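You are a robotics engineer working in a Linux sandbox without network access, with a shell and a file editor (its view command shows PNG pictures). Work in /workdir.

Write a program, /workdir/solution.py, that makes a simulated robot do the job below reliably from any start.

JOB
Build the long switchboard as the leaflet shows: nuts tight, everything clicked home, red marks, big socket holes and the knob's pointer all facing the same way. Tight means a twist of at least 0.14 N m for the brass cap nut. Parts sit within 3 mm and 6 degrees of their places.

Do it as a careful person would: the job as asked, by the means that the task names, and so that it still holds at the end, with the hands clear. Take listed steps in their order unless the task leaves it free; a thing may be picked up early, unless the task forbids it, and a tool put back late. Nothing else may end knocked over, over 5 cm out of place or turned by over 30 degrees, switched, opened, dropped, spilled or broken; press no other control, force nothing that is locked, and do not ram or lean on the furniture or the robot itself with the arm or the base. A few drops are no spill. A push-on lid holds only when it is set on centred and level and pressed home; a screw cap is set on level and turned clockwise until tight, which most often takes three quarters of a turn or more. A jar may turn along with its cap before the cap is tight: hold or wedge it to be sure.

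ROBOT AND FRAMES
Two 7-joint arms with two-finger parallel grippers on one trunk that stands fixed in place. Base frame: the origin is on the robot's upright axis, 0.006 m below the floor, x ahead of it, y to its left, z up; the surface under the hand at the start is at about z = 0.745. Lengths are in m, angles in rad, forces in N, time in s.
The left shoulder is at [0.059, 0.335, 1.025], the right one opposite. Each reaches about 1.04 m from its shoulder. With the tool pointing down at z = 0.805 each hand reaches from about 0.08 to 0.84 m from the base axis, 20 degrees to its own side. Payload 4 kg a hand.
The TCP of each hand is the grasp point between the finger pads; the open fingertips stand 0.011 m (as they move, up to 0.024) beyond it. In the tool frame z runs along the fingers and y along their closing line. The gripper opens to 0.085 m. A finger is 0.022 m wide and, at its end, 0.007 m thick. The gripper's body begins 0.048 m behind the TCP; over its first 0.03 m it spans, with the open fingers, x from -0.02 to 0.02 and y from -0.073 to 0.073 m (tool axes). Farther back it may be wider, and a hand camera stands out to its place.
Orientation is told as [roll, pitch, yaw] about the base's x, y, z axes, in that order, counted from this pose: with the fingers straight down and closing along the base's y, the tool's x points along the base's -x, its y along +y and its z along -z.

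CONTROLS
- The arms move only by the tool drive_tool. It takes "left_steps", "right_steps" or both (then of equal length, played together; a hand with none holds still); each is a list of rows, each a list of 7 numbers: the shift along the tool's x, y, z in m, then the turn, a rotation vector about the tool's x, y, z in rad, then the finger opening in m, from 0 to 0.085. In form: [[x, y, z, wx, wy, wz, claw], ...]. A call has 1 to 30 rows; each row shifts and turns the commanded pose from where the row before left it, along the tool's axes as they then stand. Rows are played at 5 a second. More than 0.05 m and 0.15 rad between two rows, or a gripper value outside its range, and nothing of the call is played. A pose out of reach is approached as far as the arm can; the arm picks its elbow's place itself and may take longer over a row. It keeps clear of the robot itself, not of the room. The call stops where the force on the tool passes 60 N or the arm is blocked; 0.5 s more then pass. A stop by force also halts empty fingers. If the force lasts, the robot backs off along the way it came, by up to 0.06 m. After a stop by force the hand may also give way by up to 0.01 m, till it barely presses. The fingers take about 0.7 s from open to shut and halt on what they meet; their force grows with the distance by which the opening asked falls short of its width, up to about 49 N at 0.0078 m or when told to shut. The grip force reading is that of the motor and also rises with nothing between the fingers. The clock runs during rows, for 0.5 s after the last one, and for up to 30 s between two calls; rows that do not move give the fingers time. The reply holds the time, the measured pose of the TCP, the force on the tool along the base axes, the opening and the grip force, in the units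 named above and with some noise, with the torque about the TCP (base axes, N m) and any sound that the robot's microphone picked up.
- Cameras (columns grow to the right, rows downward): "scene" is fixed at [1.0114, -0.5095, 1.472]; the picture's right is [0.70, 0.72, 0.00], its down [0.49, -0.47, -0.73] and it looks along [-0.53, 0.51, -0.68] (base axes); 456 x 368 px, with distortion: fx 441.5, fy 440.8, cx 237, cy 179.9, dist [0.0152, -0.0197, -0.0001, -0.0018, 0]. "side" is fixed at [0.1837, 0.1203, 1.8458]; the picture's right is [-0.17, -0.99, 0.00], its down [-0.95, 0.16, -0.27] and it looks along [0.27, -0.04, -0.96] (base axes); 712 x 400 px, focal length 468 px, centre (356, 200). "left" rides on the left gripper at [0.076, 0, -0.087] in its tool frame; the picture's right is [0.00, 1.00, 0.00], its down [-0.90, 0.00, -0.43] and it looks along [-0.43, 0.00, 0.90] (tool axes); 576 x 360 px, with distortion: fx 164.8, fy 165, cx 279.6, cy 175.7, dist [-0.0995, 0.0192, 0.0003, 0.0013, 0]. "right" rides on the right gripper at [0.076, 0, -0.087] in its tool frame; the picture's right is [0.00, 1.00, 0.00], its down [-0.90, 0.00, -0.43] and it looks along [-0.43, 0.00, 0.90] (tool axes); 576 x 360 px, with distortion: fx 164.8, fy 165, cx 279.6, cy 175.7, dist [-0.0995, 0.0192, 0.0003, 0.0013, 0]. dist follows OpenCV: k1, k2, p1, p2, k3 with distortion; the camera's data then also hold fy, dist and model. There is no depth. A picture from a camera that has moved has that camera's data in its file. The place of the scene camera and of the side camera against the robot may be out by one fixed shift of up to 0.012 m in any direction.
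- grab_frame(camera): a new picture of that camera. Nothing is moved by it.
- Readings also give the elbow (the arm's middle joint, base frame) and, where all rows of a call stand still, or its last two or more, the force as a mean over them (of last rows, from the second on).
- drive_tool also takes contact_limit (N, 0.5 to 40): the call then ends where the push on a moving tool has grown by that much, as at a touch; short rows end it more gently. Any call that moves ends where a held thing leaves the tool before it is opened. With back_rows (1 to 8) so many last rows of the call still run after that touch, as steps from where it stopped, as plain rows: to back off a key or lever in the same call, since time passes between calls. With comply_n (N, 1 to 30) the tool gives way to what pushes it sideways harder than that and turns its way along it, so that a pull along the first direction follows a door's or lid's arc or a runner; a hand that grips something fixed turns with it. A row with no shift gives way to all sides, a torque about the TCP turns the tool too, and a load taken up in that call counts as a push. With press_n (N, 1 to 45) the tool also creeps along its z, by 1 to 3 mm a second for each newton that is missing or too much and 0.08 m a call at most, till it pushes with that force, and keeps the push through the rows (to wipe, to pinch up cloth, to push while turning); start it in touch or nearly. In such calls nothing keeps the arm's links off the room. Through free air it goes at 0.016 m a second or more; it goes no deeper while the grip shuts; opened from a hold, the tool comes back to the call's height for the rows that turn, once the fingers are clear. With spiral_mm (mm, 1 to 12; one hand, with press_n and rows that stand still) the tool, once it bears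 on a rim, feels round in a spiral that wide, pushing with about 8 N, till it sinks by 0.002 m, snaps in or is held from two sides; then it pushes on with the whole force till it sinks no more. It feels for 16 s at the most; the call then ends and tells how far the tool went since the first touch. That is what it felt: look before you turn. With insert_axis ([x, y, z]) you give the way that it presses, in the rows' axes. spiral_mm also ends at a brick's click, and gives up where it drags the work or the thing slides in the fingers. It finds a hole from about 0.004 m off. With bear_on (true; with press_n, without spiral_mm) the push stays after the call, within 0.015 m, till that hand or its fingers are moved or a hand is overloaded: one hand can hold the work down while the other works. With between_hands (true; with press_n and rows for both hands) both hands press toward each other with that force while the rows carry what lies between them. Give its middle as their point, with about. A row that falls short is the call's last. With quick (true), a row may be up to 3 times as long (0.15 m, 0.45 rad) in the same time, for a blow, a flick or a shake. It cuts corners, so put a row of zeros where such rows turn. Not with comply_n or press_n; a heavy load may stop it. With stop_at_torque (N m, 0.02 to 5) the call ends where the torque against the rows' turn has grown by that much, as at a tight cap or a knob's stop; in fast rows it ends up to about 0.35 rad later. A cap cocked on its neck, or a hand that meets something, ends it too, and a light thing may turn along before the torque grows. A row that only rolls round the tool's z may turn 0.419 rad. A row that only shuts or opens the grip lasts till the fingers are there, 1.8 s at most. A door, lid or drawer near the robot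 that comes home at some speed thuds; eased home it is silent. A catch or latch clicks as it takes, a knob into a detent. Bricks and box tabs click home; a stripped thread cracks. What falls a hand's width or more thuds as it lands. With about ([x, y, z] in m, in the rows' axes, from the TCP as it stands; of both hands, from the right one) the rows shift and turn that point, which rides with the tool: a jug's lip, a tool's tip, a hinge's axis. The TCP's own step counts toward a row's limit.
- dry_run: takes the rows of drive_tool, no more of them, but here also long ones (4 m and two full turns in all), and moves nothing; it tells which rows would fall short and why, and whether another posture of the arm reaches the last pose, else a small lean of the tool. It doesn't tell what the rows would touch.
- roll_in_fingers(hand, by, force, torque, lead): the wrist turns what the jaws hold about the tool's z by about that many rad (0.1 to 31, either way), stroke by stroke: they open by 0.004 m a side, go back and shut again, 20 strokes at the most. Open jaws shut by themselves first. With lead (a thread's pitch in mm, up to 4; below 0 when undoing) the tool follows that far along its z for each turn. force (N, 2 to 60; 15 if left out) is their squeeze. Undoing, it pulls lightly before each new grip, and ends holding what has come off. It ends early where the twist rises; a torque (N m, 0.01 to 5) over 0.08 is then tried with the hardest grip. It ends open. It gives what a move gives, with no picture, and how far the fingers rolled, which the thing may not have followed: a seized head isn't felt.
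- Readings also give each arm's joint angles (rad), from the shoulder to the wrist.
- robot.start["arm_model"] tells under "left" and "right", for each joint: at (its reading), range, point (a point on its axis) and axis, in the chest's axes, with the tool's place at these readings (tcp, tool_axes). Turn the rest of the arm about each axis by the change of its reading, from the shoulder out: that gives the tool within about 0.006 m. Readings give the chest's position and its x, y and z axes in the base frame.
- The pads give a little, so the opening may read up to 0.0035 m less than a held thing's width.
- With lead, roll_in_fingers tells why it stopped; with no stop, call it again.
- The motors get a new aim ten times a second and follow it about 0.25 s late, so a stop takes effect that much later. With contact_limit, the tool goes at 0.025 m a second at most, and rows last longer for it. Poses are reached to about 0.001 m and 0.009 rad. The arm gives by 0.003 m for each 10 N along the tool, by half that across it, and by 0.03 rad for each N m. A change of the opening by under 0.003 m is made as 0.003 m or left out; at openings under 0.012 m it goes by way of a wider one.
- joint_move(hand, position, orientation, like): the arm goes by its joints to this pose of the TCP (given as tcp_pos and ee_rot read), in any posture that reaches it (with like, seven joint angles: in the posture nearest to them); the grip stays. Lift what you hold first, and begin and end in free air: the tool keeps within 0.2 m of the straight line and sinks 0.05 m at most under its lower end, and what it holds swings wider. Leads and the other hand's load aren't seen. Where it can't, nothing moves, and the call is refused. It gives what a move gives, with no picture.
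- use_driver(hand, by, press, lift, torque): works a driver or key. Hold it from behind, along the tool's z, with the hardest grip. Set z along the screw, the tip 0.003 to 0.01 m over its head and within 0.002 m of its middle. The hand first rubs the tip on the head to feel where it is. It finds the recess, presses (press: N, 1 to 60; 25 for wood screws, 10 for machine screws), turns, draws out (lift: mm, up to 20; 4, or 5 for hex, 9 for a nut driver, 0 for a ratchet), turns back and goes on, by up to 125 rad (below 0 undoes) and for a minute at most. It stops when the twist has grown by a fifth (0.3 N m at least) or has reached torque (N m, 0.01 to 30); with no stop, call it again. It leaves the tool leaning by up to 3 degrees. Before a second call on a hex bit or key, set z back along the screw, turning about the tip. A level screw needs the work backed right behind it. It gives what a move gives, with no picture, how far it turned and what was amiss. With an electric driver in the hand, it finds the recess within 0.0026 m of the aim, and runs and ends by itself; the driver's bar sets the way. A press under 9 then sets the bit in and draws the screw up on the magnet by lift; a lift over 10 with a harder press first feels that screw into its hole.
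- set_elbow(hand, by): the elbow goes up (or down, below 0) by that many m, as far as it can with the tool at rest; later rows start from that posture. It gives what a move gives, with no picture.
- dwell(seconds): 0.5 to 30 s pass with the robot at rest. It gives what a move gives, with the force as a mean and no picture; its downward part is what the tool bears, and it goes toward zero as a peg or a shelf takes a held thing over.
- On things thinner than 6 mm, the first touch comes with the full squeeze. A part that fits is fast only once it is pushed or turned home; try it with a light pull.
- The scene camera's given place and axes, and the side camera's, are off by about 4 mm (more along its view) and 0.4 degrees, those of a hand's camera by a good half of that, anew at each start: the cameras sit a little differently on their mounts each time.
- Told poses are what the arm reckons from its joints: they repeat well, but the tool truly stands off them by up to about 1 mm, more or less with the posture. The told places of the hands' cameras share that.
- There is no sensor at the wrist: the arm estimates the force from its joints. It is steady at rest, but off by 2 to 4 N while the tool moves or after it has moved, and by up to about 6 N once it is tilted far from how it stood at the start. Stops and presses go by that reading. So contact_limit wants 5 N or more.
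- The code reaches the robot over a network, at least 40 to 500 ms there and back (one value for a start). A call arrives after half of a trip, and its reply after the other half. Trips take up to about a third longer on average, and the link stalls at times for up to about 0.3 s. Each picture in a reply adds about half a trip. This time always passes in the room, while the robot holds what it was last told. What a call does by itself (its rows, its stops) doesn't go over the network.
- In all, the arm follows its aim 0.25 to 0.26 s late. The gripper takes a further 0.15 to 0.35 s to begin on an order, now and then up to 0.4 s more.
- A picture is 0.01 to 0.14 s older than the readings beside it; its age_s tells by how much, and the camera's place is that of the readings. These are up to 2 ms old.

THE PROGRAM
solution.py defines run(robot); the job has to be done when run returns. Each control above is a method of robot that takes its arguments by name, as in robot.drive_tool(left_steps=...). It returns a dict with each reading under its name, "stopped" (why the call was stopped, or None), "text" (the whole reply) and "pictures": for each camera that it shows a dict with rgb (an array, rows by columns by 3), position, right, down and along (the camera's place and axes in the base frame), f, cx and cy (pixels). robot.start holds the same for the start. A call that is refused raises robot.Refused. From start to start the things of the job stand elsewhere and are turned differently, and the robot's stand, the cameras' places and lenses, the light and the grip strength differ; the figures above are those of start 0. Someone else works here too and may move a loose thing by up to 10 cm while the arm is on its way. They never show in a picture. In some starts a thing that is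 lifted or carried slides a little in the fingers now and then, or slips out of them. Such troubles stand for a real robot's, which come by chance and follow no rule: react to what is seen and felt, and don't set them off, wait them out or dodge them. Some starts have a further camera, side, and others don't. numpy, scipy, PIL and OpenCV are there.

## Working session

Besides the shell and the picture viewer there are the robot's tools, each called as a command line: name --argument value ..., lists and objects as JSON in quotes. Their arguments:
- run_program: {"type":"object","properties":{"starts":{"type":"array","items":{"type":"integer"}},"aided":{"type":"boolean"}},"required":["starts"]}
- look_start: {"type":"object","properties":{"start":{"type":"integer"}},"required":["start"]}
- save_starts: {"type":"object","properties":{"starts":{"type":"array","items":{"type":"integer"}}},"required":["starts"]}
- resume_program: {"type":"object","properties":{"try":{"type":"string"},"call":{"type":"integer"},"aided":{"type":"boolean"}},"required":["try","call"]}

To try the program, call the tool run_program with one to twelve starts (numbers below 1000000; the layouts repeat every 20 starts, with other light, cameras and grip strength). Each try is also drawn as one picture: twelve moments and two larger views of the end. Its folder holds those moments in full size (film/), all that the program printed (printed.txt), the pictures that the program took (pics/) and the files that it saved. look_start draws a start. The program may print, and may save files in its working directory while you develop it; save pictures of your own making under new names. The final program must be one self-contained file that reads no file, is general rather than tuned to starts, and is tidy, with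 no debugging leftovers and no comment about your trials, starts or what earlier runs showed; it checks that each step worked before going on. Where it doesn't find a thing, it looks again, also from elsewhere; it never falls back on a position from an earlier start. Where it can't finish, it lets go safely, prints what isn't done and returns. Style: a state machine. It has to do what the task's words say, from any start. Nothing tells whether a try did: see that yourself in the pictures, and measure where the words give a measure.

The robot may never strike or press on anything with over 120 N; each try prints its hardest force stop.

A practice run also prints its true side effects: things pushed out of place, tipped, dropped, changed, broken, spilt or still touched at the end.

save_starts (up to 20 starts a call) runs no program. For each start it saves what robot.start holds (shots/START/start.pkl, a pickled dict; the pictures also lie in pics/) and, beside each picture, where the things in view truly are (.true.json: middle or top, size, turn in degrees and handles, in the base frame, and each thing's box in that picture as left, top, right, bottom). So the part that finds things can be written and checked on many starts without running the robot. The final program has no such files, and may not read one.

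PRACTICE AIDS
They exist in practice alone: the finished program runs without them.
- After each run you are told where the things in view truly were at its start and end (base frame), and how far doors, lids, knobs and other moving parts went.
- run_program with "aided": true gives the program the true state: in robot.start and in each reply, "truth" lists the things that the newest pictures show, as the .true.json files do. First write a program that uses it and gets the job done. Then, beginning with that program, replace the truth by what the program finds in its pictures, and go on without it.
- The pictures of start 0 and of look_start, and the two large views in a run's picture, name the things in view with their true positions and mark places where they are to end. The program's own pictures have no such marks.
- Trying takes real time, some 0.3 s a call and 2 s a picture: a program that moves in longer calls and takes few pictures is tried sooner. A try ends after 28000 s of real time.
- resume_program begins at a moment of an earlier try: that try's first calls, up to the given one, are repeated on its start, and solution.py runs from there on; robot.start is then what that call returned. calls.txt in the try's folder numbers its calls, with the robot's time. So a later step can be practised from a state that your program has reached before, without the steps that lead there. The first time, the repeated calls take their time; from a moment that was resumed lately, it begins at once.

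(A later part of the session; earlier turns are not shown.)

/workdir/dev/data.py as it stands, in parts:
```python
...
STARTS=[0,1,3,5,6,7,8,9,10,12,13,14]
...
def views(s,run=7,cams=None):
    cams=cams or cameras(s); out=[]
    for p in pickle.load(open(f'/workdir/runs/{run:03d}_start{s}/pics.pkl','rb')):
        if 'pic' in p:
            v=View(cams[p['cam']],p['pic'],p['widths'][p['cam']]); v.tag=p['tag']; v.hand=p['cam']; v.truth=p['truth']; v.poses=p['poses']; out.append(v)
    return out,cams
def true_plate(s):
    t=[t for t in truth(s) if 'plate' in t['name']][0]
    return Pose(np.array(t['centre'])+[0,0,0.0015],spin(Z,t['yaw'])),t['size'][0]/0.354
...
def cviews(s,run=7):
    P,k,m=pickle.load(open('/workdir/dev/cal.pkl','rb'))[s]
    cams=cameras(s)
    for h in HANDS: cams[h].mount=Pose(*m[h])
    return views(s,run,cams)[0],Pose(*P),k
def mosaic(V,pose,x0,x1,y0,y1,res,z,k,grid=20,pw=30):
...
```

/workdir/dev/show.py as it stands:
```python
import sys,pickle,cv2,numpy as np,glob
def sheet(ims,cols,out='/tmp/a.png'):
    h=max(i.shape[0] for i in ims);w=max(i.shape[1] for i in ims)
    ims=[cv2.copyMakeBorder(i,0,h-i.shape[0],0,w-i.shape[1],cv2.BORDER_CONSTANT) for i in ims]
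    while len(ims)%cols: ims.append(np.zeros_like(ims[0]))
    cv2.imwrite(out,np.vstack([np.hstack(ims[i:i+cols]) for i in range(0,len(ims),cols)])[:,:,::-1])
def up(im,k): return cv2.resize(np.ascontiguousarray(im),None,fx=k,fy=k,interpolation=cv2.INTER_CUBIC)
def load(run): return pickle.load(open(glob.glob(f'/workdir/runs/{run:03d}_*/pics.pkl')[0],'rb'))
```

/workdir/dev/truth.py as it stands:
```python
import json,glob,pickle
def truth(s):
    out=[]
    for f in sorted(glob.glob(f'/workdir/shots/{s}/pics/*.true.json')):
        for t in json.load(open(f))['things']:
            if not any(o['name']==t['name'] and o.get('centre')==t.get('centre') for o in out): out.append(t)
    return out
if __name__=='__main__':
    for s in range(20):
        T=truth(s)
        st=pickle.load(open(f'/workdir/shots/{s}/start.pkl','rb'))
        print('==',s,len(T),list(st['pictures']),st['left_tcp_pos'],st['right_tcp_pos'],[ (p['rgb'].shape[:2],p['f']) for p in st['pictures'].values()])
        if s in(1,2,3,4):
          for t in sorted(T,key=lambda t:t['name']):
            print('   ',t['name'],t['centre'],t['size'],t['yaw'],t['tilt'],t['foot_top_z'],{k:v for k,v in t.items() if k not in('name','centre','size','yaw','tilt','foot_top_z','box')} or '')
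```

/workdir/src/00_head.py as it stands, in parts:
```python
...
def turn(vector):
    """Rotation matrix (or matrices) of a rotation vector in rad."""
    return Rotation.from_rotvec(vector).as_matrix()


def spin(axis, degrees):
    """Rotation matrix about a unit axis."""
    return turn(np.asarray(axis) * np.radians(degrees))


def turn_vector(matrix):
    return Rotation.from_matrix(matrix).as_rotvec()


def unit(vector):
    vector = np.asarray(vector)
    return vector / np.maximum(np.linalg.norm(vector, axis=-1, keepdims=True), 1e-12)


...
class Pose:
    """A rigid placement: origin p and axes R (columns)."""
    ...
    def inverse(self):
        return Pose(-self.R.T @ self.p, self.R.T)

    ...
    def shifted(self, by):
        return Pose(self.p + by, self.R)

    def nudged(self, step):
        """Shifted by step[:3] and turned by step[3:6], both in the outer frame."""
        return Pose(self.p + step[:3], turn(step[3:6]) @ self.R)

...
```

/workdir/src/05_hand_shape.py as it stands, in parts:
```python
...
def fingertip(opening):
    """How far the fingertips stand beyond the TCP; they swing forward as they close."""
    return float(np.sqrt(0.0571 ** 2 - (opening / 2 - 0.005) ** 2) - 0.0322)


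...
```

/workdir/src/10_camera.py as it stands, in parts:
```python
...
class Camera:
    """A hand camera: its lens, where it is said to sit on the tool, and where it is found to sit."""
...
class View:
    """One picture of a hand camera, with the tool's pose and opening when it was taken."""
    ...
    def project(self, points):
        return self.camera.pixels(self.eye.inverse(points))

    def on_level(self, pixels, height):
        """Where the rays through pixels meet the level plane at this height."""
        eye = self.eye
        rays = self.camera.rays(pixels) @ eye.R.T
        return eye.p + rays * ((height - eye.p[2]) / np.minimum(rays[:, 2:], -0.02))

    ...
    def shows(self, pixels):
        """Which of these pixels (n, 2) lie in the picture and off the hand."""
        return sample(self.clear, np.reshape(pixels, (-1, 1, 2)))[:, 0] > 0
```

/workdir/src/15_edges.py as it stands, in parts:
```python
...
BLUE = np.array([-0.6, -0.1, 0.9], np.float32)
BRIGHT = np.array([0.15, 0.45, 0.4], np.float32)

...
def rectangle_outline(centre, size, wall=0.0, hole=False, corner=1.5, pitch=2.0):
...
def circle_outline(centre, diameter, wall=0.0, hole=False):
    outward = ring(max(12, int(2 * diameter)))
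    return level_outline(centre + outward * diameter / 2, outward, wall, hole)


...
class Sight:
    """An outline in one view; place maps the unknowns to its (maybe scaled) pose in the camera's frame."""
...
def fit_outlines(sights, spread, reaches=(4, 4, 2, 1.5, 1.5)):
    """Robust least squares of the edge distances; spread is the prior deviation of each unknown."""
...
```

View /tmp/a.png

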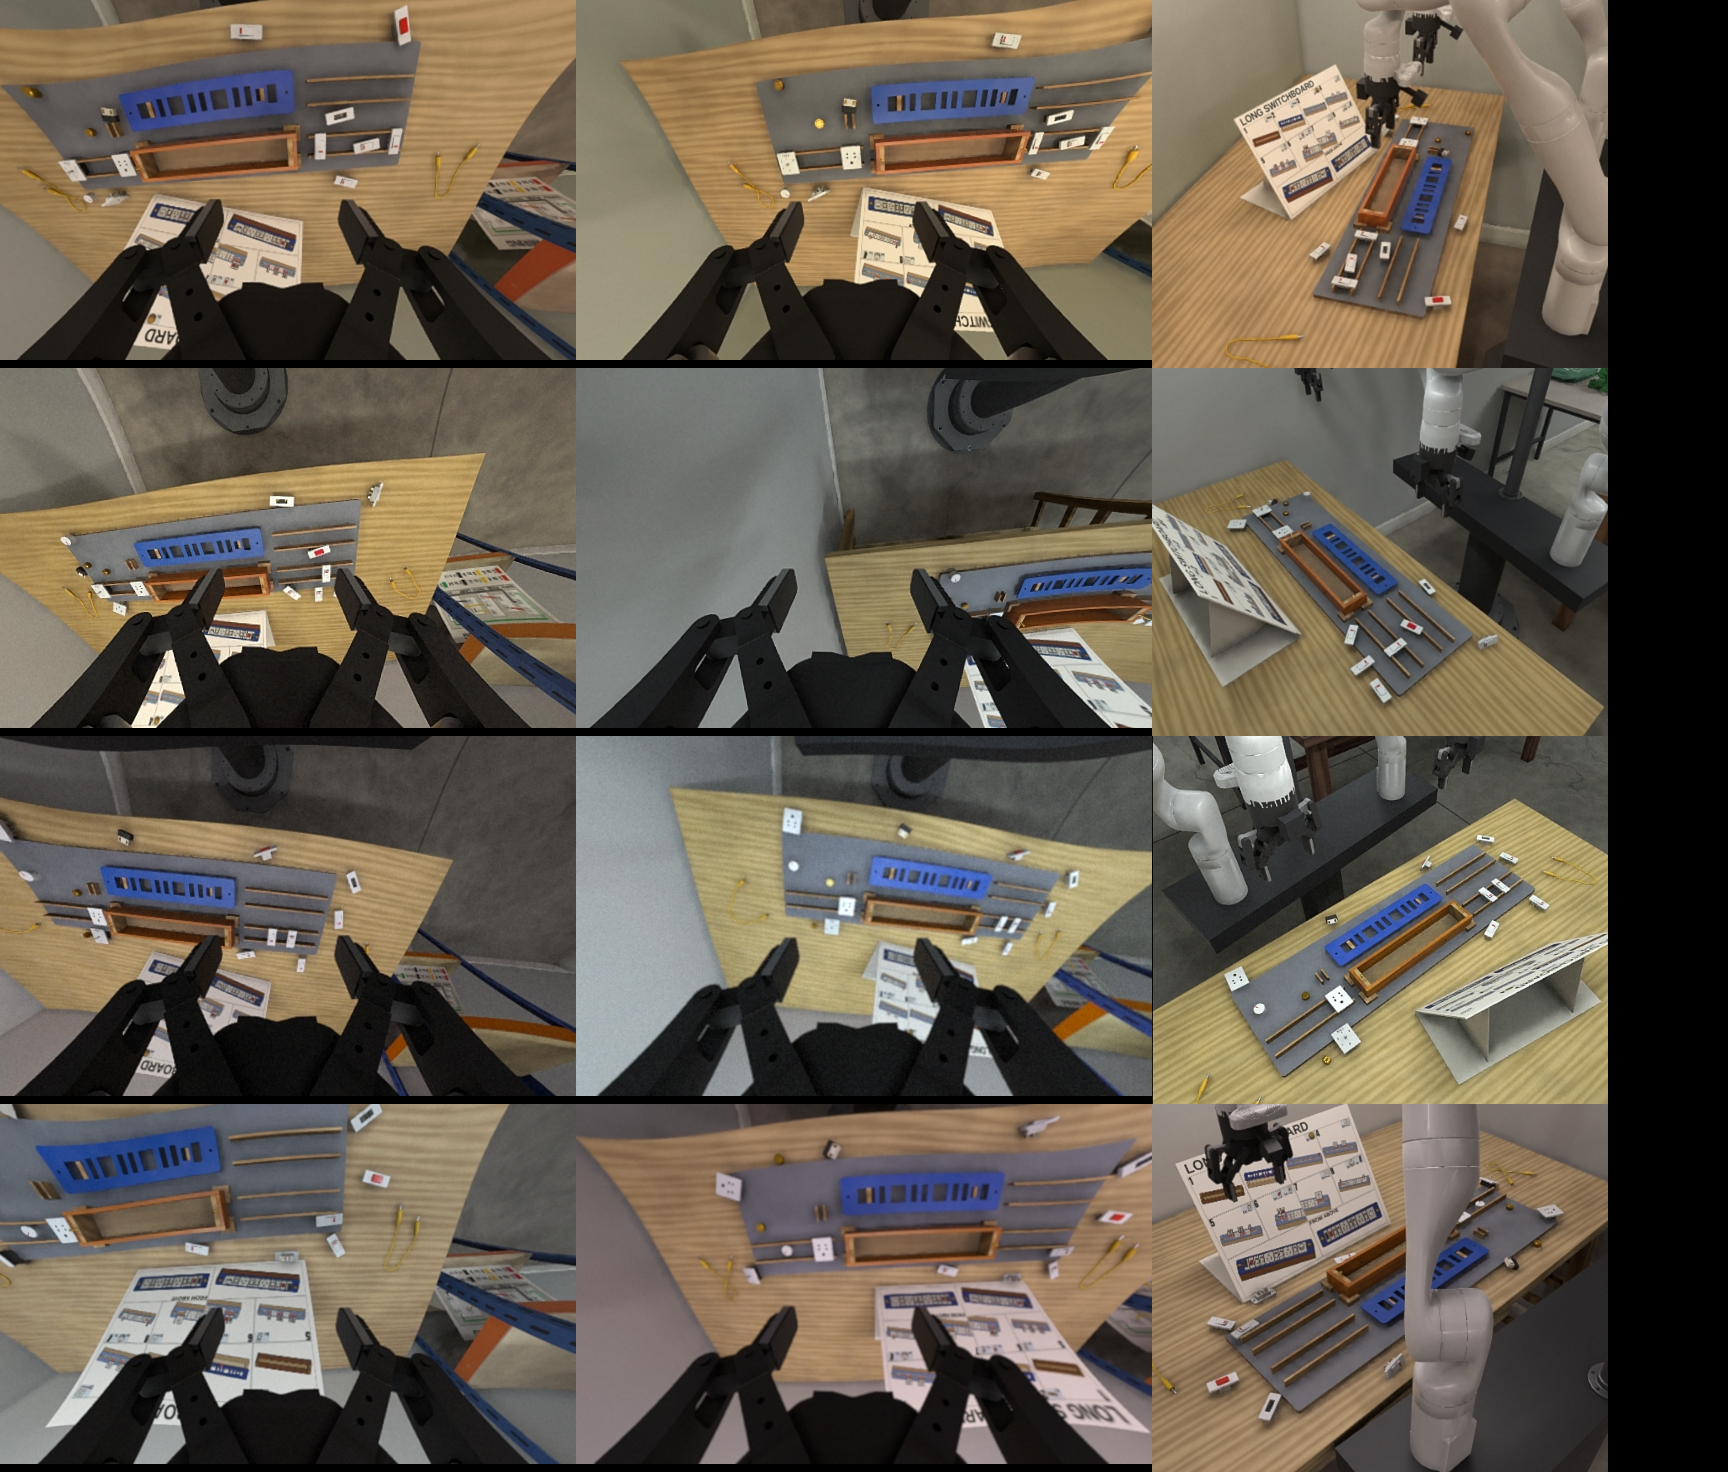

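```bash
cd /workdir && cat > src/20_arms.py <<'E'
# ---------------------------------------------------------------------------
# The arms
# ---------------------------------------------------------------------------

class Setback(Exception):
    """A step did not work; the message says how."""


def lean_of(R):
    """The level rotation vector that swings a tool from straight down to these axes."""
    axis = np.cross(-Z, R[..., 2])
    return unit(axis) * np.arctan2(np.linalg.norm(axis, axis=-1), -R[..., 2, 2])[..., None]


def heading_of(R):
    """The tool's turn about the upright once its lean is taken out."""
    upright = turn(-lean_of(R)) @ R
    return np.arctan2(-upright[..., 0, 1], upright[..., 1, 1])


def wrapped(angle):
    return (angle + np.pi) % (2 * np.pi) - np.pi


def pointing_down(degrees, pitch=0.0):
    """Tool axes with this heading, pitched about the fingers' closing line."""
    return spin(Z, degrees) @ TOOL_DOWN @ spin(Y, pitch)


class Arm:
    """One arm: its readings, its camera and its moves."""

    def __init__(self, rig, name):
        self.rig, self.name = rig, name
        self.side = 1 if name == "left" else -1
        model = rig.readings["arm_model"][name]
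        shoulder, elbow, wrist = np.array(model["point"])[1::2]
        self.shoulder = shoulder + rig.readings["chest position"]
        self.upper, self.fore, self.hand = np.linalg.norm(
            np.diff([shoulder, elbow, wrist, model["tcp"]], axis=0), axis=1)
        self.camera = Camera(rig.readings["pictures"][name], self.pose)
        self.opening = WIDE_OPEN

    def reading(self, key):
        return np.array(self.rig.readings[f"{self.name}_{key}"])

    @property
    def pose(self):
        return Pose(self.reading("tcp_pos"), Rotation.from_euler("xyz", self.reading("ee_rot")).as_matrix() @ TOOL_DOWN)

    @property
    def width(self):
        return float(np.clip(self.reading("grip_width"), 0, WIDE_OPEN))

    def to_wrist(self, p, R):
        return p - self.hand * R[..., 2] - self.shoulder

    def winding(self, p, R):
        """The heading at which the last joint stands mid-range, and how far this pose is from it."""
        reach = self.to_wrist(p, R)
        middle = np.arctan2(reach[..., 1], reach[..., 0]) + np.pi
        return middle, wrapped(heading_of(R) - middle)

    def rows(self, stops, stride=0.045, swing=0.14):
        """Rows through these poses that turn the way round which the last joint allows."""
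        last = self.pose
        middle, wound = self.winding(last.p, last.R)
        joint = -self.side * self.reading("joint angles")[6]
        heading = middle + joint + wrapped(wound - joint)
        rows = []
        for stop in stops:
            start = np.r_[last.p, lean_of(last.R), heading]
            heading = sum(self.winding(stop.p, stop.R))
            way = np.r_[stop.p, lean_of(stop.R), heading] - start
            count = int(max(np.linalg.norm(way[:3]) / stride, (np.linalg.norm(way[3:6]) + abs(way[6])) / swing)) + 1
            for at in start + way * np.arange(1, count + 1)[:, None] / count:
                pose = Pose(at[:3], turn(at[3:6]) @ turn(Z * at[6]) @ TOOL_DOWN)
                step, last = last.inverse @ pose, pose
                rows.append([*map(float, step.p), *map(float, turn_vector(step.R)), self.opening])
        return rows

    def rest(self, count):
        return [[0.0] * 6 + [self.opening]] * count

    def drive(self, rows, **options):
        return self.rig.drive({self: rows}, **options)

    def go(self, *stops, quick=False):
        self.rig.go({self: stops}, quick)

    def settle(self, goal):
        """Go to a nearby pose and take out what is left of the error."""
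        for _ in range(3):
            self.go(goal)
            distance, angle = self.pose.gap(goal)
            if distance < 0.25 * MM and angle < 0.15:
                return

    def feel(self, goal, limit=7.0):
        """Creep toward a pose; tells whether something stopped the tool."""
        return bool(self.drive(self.rows([goal], stride=0.004, swing=0.03), contact_limit=limit)["stopped"])

    def grip(self, opening):
        self.opening = float(np.clip(opening, 0, WIDE_OPEN))
        self.drive(self.rest(3))

    def look(self):
        picture = self.rig.robot.grab_frame(camera=self.name)["pictures"][self.name]
        return View(self.camera, picture, self.width)


class Rig:
    """The robot with its two arms and its newest readings."""

    def __init__(self, robot):
        self.robot = robot
        self.readings = robot.start
        self.arms = [Arm(self, name) for name in HANDS]

    def call(self, control, **arguments):
        try:
            self.readings = getattr(self.robot, control)(**arguments)
        except self.robot.Refused as refusal:
            raise Setback(f"{control} was refused: {refusal}") from None
        return self.readings

    def drive(self, rows, **options):
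        """Play rows for one arm or both, in as many calls as it takes."""
        count = max(map(len, rows.values()))
        rows = {f"{arm.name}_steps": own + arm.rest(count - len(own)) for arm, own in rows.items()}
        for first in range(0, count, 30):
            self.call("drive_tool", **{key: own[first:first + 30] for key, own in rows.items()}, **options)
            if self.readings["stopped"]:
                break
        return self.readings

    def go(self, routes, quick=False):
        """Move through free air along a list of poses for each arm, and make sure that they got there."""
        pace = dict(stride=0.08, swing=0.26) if quick else {}
        reply = self.drive({arm: arm.rows(stops, **pace) + arm.rest(1) for arm, stops in routes.items()}, quick=quick)
        for arm, stops in routes.items():
            distance, angle = arm.pose.gap(stops[-1])
            if reply["stopped"] or distance > 0.012 or angle > 5:
                raise Setback(f"the {arm.name} hand did not get there ({reply['stopped'] or 'out of reach'})")


E
cat > src/30_board.py <<'E'
# ---------------------------------------------------------------------------
# The plate and the box: x runs to the robot's right, y away from it; sizes in mm before scaling
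# ---------------------------------------------------------------------------

PLATE_SIZE = (354, 76.6)
PLATE_THICKNESS = 3
STUD_X = 163
SLOTS = [("holder", -135), ("lamp", -112.5), ("switch", -90), ("switch", -67.5), ("socket", -33.75),
         ("switch", 0), ("switch", 22.5), ("socket", 56.25), ("switch", 90), ("fan", 123.75)]
CUTOUT_SIZE = dict(holder=(16.4, 32.4), lamp=(15, 21.8), switch=(12, 34.5), socket=(31.6, 34.6), fan=(36.5, 29.7))

PLATE_RIM = rectangle_outline(np.zeros(3), PLATE_SIZE, PLATE_THICKNESS, corner=8, pitch=4)
CUTOUTS = [rectangle_outline(X * x, CUTOUT_SIZE[kind], PLATE_THICKNESS, True, pitch=3) for kind, x in SLOTS]
STUD_HOLES = [circle_outline(X * STUD_X * side, 5.1, PLATE_THICKNESS, True) for side in (-1, 1)]
PLATE_EDGES = sum(CUTOUTS + STUD_HOLES, PLATE_RIM)

BOX_EDGES = rectangle_outline(np.zeros(3), (351, 73.6), 46, pitch=4) + rectangle_outline(
    np.zeros(3), (316, 55), 30, True, pitch=4)


def scaled(pose, scale):
    """A pose that also scales what it places."""
    return Pose(pose.p, pose.R * scale)


def spot_plate(view, height):
    """A rough pose of the plate from its blue patch, or None."""
    rgb = view.rgb.astype(np.float32)
    blue = (rgb[..., 2] > 1.7 * rgb[..., 0] + 8) & (rgb[..., 2] > 1.3 * rgb[..., 1]) & (view.clear > 0)
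    patches = cv2.findContours(cv2.morphologyEx(blue.astype(np.uint8), cv2.MORPH_CLOSE, np.ones((3, 3))),
                               cv2.RETR_EXTERNAL, cv2.CHAIN_APPROX_NONE)[0]
    for patch in sorted(patches, key=cv2.contourArea, reverse=True)[:4]:
        points = view.on_level(patch[:, 0], height)[:, :2].astype(np.float32)
        corners = cv2.boxPoints(cv2.minAreaRect(points))
        short, long = sorted(np.diff(corners[:3], axis=0), key=np.linalg.norm)
        if np.allclose(np.linalg.norm([long, short], axis=1) / MM / PLATE_SIZE, 1, atol=0.17):
            along = unit([*long, 0]) * -np.sign(long[1])
            return Pose([*corners.mean(0), height], np.column_stack([along, np.cross(Z, along), Z]))
    return None


def seeing(views, pose, outline, share=0.2):
    return [view for view in views if view.shows(view.project(pose(outline.points))).mean() > share]


def calibrate(views, plate, scale, outline, reaches):
    """Fit the plate's pose, the kit's scale and the cameras' seats on the hands to many views."""
    cameras = list(dict.fromkeys(view.camera for view in views))

    def place(view):
        first = 7 + 6 * cameras.index(view.camera)
        return lambda x: ((view.tool @ view.camera.mount.nudged(x[first:first + 6])).inverse
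                          @ scaled(plate.nudged(x), scale + x[6]))

    sights = [Sight(view, outline, BLUE, place(view)) for view in seeing(views, plate, outline)]
    fit = fit_outlines(sights, [0.01] * 3 + [0.001, 0.001, 0.02, 0.03] + ([0.003] * 3 + [0.005] * 3) * len(cameras),
                       reaches)
    for camera, step in zip(cameras, fit.unknowns[7:].reshape(-1, 6)):
        camera.mount = camera.mount.nudged(step)
    for view in views:
        vars(view).pop("clear", None)
    return plate.nudged(fit.unknowns), scale + fit.unknowns[6], fit


def refit(views, pose, scale, edges, spread, reaches=(4, 3, 2, 1.5)):
    """A pose fitted anew to pairs of an outline and its colour, with the fit's quality."""
    def place(view):
        to_camera = view.eye.inverse
        return lambda x: to_camera @ scaled(pose.nudged(x), scale)

    fit = fit_outlines([Sight(view, outline, colour, place(view)) for view in views for outline, colour in edges],
                       spread, reaches)
    return pose.nudged(fit.unknowns), fit


E
cd dev && python - <<'E'
from data import *
ims=[]
for s in range(20):
    st=pickle.load(open(f'/workdir/shots/{s}/start.pkl','rb')); cams=cameras(s); P0,k0=true_plate(s)
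    V=[View(cams[h],st['pictures'][h],0.085) for h in HANDS]
    G=[spot_plate(v,0.77) for v in V]
    P=next((g for g in G if g),None)
    if P is None: print(s,'none'); continue
    P,k,F=calibrate(V,P,1,PLATE_RIM,(10,10,6,4,2))
    print(s,[None if g is None else np.round(np.array(g.gap(P0))*[1000,1],1) for g in G],(P.p-P0.p)*1e3,'%.3f %.3f %.2f'%(k,k0,F.share))
for s in STARTS[:4]:
    V,P,k=cviews(s); B=P@Pose(np.array([0,110.3,29])*MM*k)
    ims.append(mosaic(V,B,-190,190,-50,50,0.25,0,k))
sheet(ims,1)
E
```

```text
0 [array([7.7, 0. ]), array([4.3, 0. ])] [ 2.09 -3.35 -3.57] 1.005 0.994 0.97
1 [array([2.3, 0. ]), array([13. ,  0.2])] [ 0.5   2.52 -0.48] 0.963 0.963 1.00
2 [array([1.7, 0.4]), array([4.1, 0.3])] [ 0.91 -0.06 -3.26] 1.012 1.014 1.00
3 [array([2.8, 0.3]), array([6.7, 0.3])] [0.44 0.82 2.88] 0.953 0.949 1.00
4 [array([3. , 0.7]), array([4.8, 0.2])] [-1.62  0.54  1.85] 0.969 0.966 1.00
5 [array([6.5, 0.2]), array([8.1, 0.1])] [-1.9   0.69 -2.95] 0.957 0.955 1.00
6 [None, array([3.2, 0.3])] [-1.94  2.12  0.78] 0.968 0.966 1.00
7 [array([2.3, 0.6]), array([3.5, 0.2])] [-3.2   1.65  2.8 ] 0.993 0.997 0.98
8 [array([8.2, 0.1]), array([13.2,  0.1])] [1.23 0.68 0.77] 0.962 0.963 1.00
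9 [array([7. , 0.4]), array([5.9, 0.2])] [1.37 2.17 3.94] 1.005 1.006 1.00
10 [array([14.5,  0.3]), array([10.6,  0.7])] [-0.41  5.79 -0.41] 0.990 0.980 0.95
11 [array([6.3, 0.2]), array([7.2, 0.5])] [-5.6  -0.55 -1.2 ] 0.980 0.977 0.99
12 [array([24.9,  0.1]), array([9.5, 0.9])] [  2.12 -26.5  -26.78] 1.064 0.972 0.87
13 [array([9.7, 0.4]), array([7.9, 0.2])] [-1.42 -1.26  1.91] 0.961 0.960 1.00
14 [array([10.4,  0. ]), array([5.7, 0.5])] [2.78 0.65 0.59] 0.967 0.963 1.00
15 [array([5.6, 0.6]), array([7.7, 0.4])] [-0.91  0.56  6.5 ] 1.009 1.014 1.00
16 [array([4.6, 0.3]), array([6.2, 0.1])] [ 0.39  3.1  -4.55] 0.959 0.952 0.99
17 [array([1.6, 0.8]), array([3.9, 0.4])] [-0.85  2.35  1.7 ] 0.972 0.966 1.00
18 [array([3.7, 0.4]), array([7.8, 0.9])] [ 1.27  1.25 -4.36] 0.956 0.952 1.00
19 [array([6.7, 0.1]), array([3.9, 0.4])] [-2.32  1.21 -2.01] 0.990 0.989 1.00
```

View /tmp/a.png

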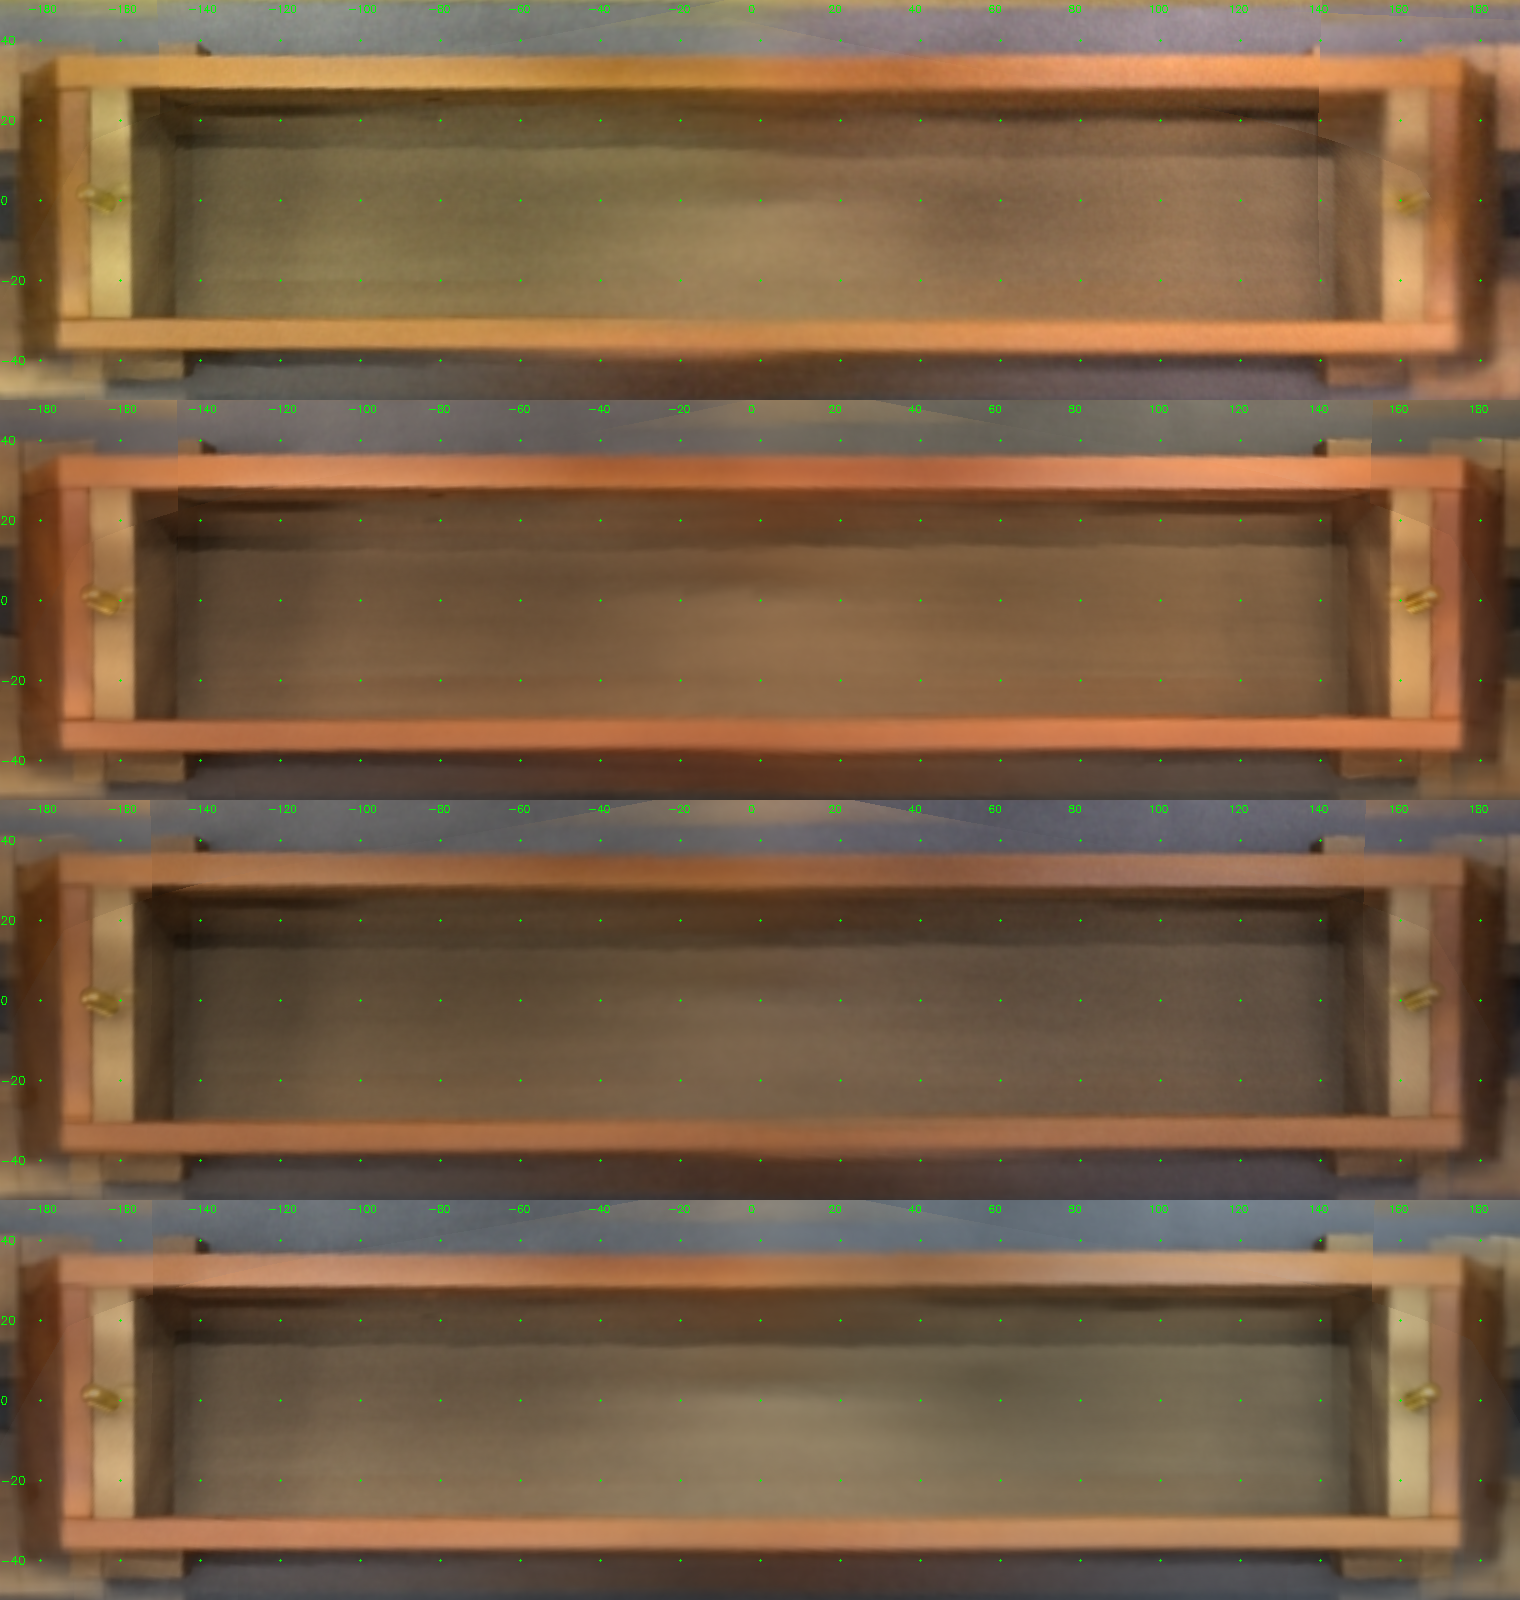

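```bash
cd /workdir && python - <<'E'
import re
p='src/30_board.py'; s=open(p).read()
s=s.replace("(316, 55), 30","(314.6, 58), 30")
open(p,'w').write(s)
p='src/15_edges.py'; s=open(p).read()
s=s.replace("BRIGHT = ","ORANGE = np.array([0.9, 0.1, -0.5], np.float32)\nBRIGHT = ",1)
open(p,'w').write(s)
E
cat > dev/x2.py <<'E'
import pickle,time,os,traceback
np.set_printoptions(precision=2,suppress=True,linewidth=200)
def log(*a): print(*a,file=open('log.txt','a'))
PICS=[]
def snap(arm,tag=''):
    r=arm.rig.robot.grab_frame(camera=arm.name); v=View(arm.camera,r['pictures'][arm.name],arm.width); v.truth=r.get('truth')
    PICS.append(dict(tag=tag,cam=arm.name,pic=r['pictures'][arm.name],truth=r.get('truth'),poses=None,widths={arm.name:arm.width}))
    return v
def brief(arm):
    r=arm.rig.readings;h=arm.name
    std={'text','pictures','truth','chest position','chest axes','stops so far'}
    o='left' if h=='right' else 'right'
    return {k.replace(h+'_',''):v for k,v in r.items() if k not in std and not k.startswith(o) and 'joint' not in k and 'elbow' not in k and v is not None}
def six(P): return np.r_[P.p*1e3,np.degrees(turn_vector(P.R))]
def dump(name,rig,**kw):
    pickle.dump(dict(mounts=[(a.camera.mount.p,a.camera.mount.R) for a in rig.arms],**{k:(v.p,v.R) if isinstance(v,Pose) else v for k,v in kw.items()}),open(name,'wb'))
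def restore(robot,s,name):
    now=robot.start
    class R0: start=pickle.load(open(f'/workdir/shots/{s}/start.pkl','rb'))
    rig=Rig(R0); rig.robot=robot; rig.call('dwell',seconds=0.5)
    d=pickle.load(open(name,'rb'))
    for a,m in zip(rig.arms,d.pop('mounts')): a.camera.mount=Pose(*m)
    return rig,{k:Pose(*v) if isinstance(v,tuple) else v for k,v in d.items()}
def cam_at(P,u,v,z,yaw,tilt=np.eye(3)):
    R=P.R@spin(Z,90)@pointing_down(yaw)@tilt
    return Pose(P(np.array([u,v,z]))-R@CAMERA_ON_TOOL,R)
def run(robot):
    try: main(robot)
    except Exception: log(traceback.format_exc())
    finally: pickle.dump(PICS,open('pics.pkl','wb'))
E
cat > dev/e5.py <<'E'
def main(robot):
    rig=Rig(robot); L,R=rig.arms
    V=[View(a.camera,robot.start['pictures'][a.name],0.085) for a in rig.arms]
    P=next(g for g in (spot_plate(v,0.77) for v in V) if g)
    rig.go({L:[cam_at(P,-.25,.03,.28,180)],R:[cam_at(P,.25,.03,.28,180)]},quick=True)
    V+=[snap(L,'high'),snap(R,'high')]
    P,k,F=calibrate(V,P,1,PLATE_RIM,(10,10,6,4,2)); log(six(P),k,F.share)
    V=V[2:]
    for a,o,sg,y0 in((L,R,-1,270),(R,L,1,90)):
        rig.go({o:[cam_at(P,-sg*.4,0,.25,180)],a:[cam_at(P,sg*.16,.06,.17,y0)]},quick=True); V.append(snap(a,'cal'))
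        a.go(cam_at(P,sg*.02,.1,.17,y0)); V.append(snap(a,'cal'))
        a.go(cam_at(P,sg*.1,.08,.2,180,spin(X,sg*30)),quick=True); V.append(snap(a,'cal'))
        a.go(cam_at(P,-sg*.13,.04,.18,360-y0),quick=True); V.append(snap(a,'cal'))
        a.go(cam_at(P,sg*.3,0,.2,180),quick=True)
    P,k,F=calibrate(V,P,k,PLATE_RIM,(7,7,4,2))
    P,k,F=calibrate(V,P,k,PLATE_EDGES,(2,1.5,1.5)); log(six(P),k,F.share,F.error)
    B0=P@Pose(np.array([0,110.3,29])*MM*k); sp=[.003]*3+[.001,.001,.01]
    for a in rig.arms:
        own=[v for v in V if v.camera is a.camera]
        B,F=refit(own,B0,k,[(BOX_EDGES,ORANGE)],sp); log('box',a.name,six(P.inverse@B)/k,F.share,F.error)
        Q,F=refit(own,P,k,[(PLATE_EDGES,BLUE)],sp); log('plate',a.name,six(P.inverse@Q),F.share,F.error)
    a=R
    G=Q@Pose([0,0,fingertip(0.077)-0.009],pointing_down(180))
    log({k:v for k,v in robot.dry_run(right_steps=a.rows([G.shifted(Z*.05),G],.3,1.0)).items()})
    log({k:v for k,v in robot.dry_run(right_steps=a.rows([G.shifted(Z*.05),G.shifted(X*.4+Z*.1),G],.3,1.0)).items()})
    a.go(G.shifted(Z*0.05),quick=True); v=snap(a,'pre')
    Q2,F=refit([v],Q,k,[(PLATE_EDGES,BLUE)],sp); log('local',six(Q.inverse@Q2),F.share)
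    G=Q2@Q.inverse@G
    a.settle(G.shifted(Z*.015)); log('err',six(G.shifted(Z*.015).inverse@a.pose))
    log(a.feel(G),brief(a)); a.grip(0); log(brief(a))
    a.go(G.shifted(Z*0.08)); v=snap(a,'held')
    H0=G.inverse@Q2
    W,F=refit([v],v.tool@H0,k,[(PLATE_EDGES,BLUE)],[.002]*3+[.03,.03,.02]); H=v.tool.inverse@W
    log('inhand',six(H0.inverse@H),F.share,F.error)
    T=B@Pose([0,0,3*MM*k])@H.inverse
    a.go(T.shifted(Z*.04)); a.settle(T.shifted(Z*.017)); log('err',six(T.shifted(Z*.017).inverse@a.pose),brief(a)); snap(a,'above')
    log(a.feel(T.shifted(-Z*.003)),brief(a),six(T.inverse@a.pose)); v=snap(a,'down')
    a.grip(0.085); a.go(T.shifted(Z*0.07)); V2=[snap(a,'after')]
    a.go(cam_at(P,.17,.11,.17,90)); V2.append(snap(a,'after'))
    W,F=refit(V2,B@Pose([0,0,3*MM*k]),k,[(PLATE_EDGES,BLUE)],[.004]*3+[.03,.03,.02]); log('seated',six(B.inverse@W),F.share)
    dump('state.pkl',rig,P=P,k=k,B=B,W=W)
E
cat src/*.py dev/x2.py dev/e5.py > solution.py
```

```text
(no output)
```

run_program --starts '[2,18]' --aided true

```text
start 2: the program ran to its end; ended at 60 s after 44 calls; force stops 0; side effects: none; picture: runs/008_start2/film.png
truly, at the start (base frame, m): long cover plate middle [0.442, -0.035, 0.77], turned -86.0 degrees; brass cap nut middle [0.669, -0.278, 0.749], turned 149.0 degrees; brass cap nut middle [0.669, -0.341, 0.749], turned -121.0 degrees; clip-in socket middle [0.571, -0.26, 0.767], turned -86.0 degrees; clip-in socket middle [0.629, -0.436, 0.766], turned 166.0 degrees; clip-in switch middle [0.523, 0.366, 0.768], turned -86.0 degrees; clip-in switch middle [0.625, 0.254, 0.754], turned 82.0 degrees; clip-in switch middle [0.531, 0.257, 0.768], turned -86.0 degrees; clip-in switch middle [0.611, 0.32, 0.754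], turned 108.0 degrees; clip-in switch middle [0.508, 0.434, 0.754], turned -12.0 degrees; fuse holder middle [0.347, 0.34, 0.765], turned -65.0 degrees; pilot lamp module middle [0.365, 0.268, 0.766], turned 164.0 degrees; fan speed module middle [0.524, -0.417, 0.771], turned -108.0 degrees; fuse carrier middle [0.359, -0.189, 0.749], turned -79.0 degrees; fan speed knob middle [0.483, -0.318, 0.762], turned -9.0 degrees; long varnished back box middle [0.553, -0.026, 0.784], turned -86.0 degrees
truly, at the end (base frame, m): long cover plate middle [0.554, -0.026, 0.802], turned -86.0 degrees; brass cap nut middle [0.669, -0.278, 0.749], turned 149.0 degrees; brass cap nut middle [0.669, -0.341, 0.749], turned -121.0 degrees; clip-in socket middle [0.571, -0.26, 0.767], turned -86.0 degrees; clip-in socket middle [0.629, -0.436, 0.766], turned 166.0 degrees; clip-in switch middle [0.523, 0.366, 0.768], turned -86.0 degrees; clip-in switch middle [0.625, 0.254, 0.754], turned 82.0 degrees; clip-in switch middle [0.531, 0.257, 0.768], turned -86.0 degrees; clip-in switch middle [0.611, 0.32, 0.754], turned 108.0 degrees; clip-in switch middle [0.508, 0.434, 0.754], turned -12.0 degrees; fuse holder middle [0.347, 0.34, 0.765], turned -65.0 degrees; pilot lamp module middle [0.365, 0.268, 0.766], turned 164.0 degrees; fan speed module middle [0.524, -0.417, 0.771], turned -108.0 degrees; fuse carrier middle [0.359, -0.189, 0.749], turned -79.0 degrees; fan speed knob middle [0.483, -0.318, 0.762], turned -9.0 degrees; long varnished back box middle [0.553, -0.026, 0.784], turned -86.0 degrees

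start 18: the program ran to its end; ended at 57 s after 44 calls; force stops 0; side effects: none; picture: runs/008_start18/film.png
truly, at the start (base frame, m): long cover plate middle [0.371, -0.024, 0.766], turned -89.0 degrees; brass cap nut middle [0.55, -0.272, 0.747], turned -4.0 degrees; brass cap nut middle [0.533, -0.32, 0.758], turned -77.0 degrees; clip-in socket middle [0.478, -0.242, 0.763], turned -89.0 degrees; clip-in socket middle [0.406, -0.419, 0.761], turned -35.0 degrees; clip-in switch middle [0.472, 0.346, 0.764], turned -89.0 degrees; clip-in switch middle [0.569, 0.329, 0.751], turned 73.0 degrees; clip-in switch middle [0.534, 0.256, 0.763], turned 85.0 degrees; clip-in switch middle [0.473, 0.192, 0.764], turned -89.0 degrees; clip-in switch middle [0.327, 0.28, 0.763], turned 86.0 degrees; fuse holder middle [0.464, 0.447, 0.75], turned 180.0 degrees; pilot lamp module middle [0.407, 0.431, 0.751], turned -148.0 degrees; fan speed module middle [0.574, -0.432, 0.756], turned -176.0 degrees; fuse carrier middle [0.304, -0.081, 0.758], turned -177.0 degrees; fan speed knob middle [0.52, -0.359, 0.759], turned 22.0 degrees; long varnished back box middle [0.476, -0.023, 0.779], turned -89.0 degrees
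truly, at the end (base frame, m): long cover plate middle [0.476, -0.022, 0.796], turned -89.0 degrees; brass cap nut middle [0.55, -0.272, 0.747], turned -4.0 degrees; brass cap nut middle [0.533, -0.32, 0.758], turned -77.0 degrees; clip-in socket middle [0.478, -0.242, 0.763], turned -89.0 degrees; clip-in socket middle [0.406, -0.419, 0.761], turned -35.0 degrees; clip-in switch middle [0.472, 0.346, 0.764], turned -89.0 degrees; clip-in switch middle [0.569, 0.329, 0.751], turned 73.0 degrees; clip-in switch middle [0.534, 0.256, 0.763], turned 85.0 degrees; clip-in switch middle [0.473, 0.192, 0.764], turned -89.0 degrees; clip-in switch middle [0.327, 0.28, 0.763], turned 86.0 degrees; fuse holder middle [0.464, 0.447, 0.75], turned 180.0 degrees; pilot lamp module middle [0.407, 0.431, 0.751], turned -148.0 degrees; fan speed module middle [0.574, -0.432, 0.756], turned -176.0 degrees; fuse carrier middle [0.304, -0.081, 0.758], turned -177.0 degrees; fan speed knob middle [0.52, -0.359, 0.759], turned 22.0 degrees; long varnished back box middle [0.476, -0.023, 0.779], turned -89.0 degrees
```

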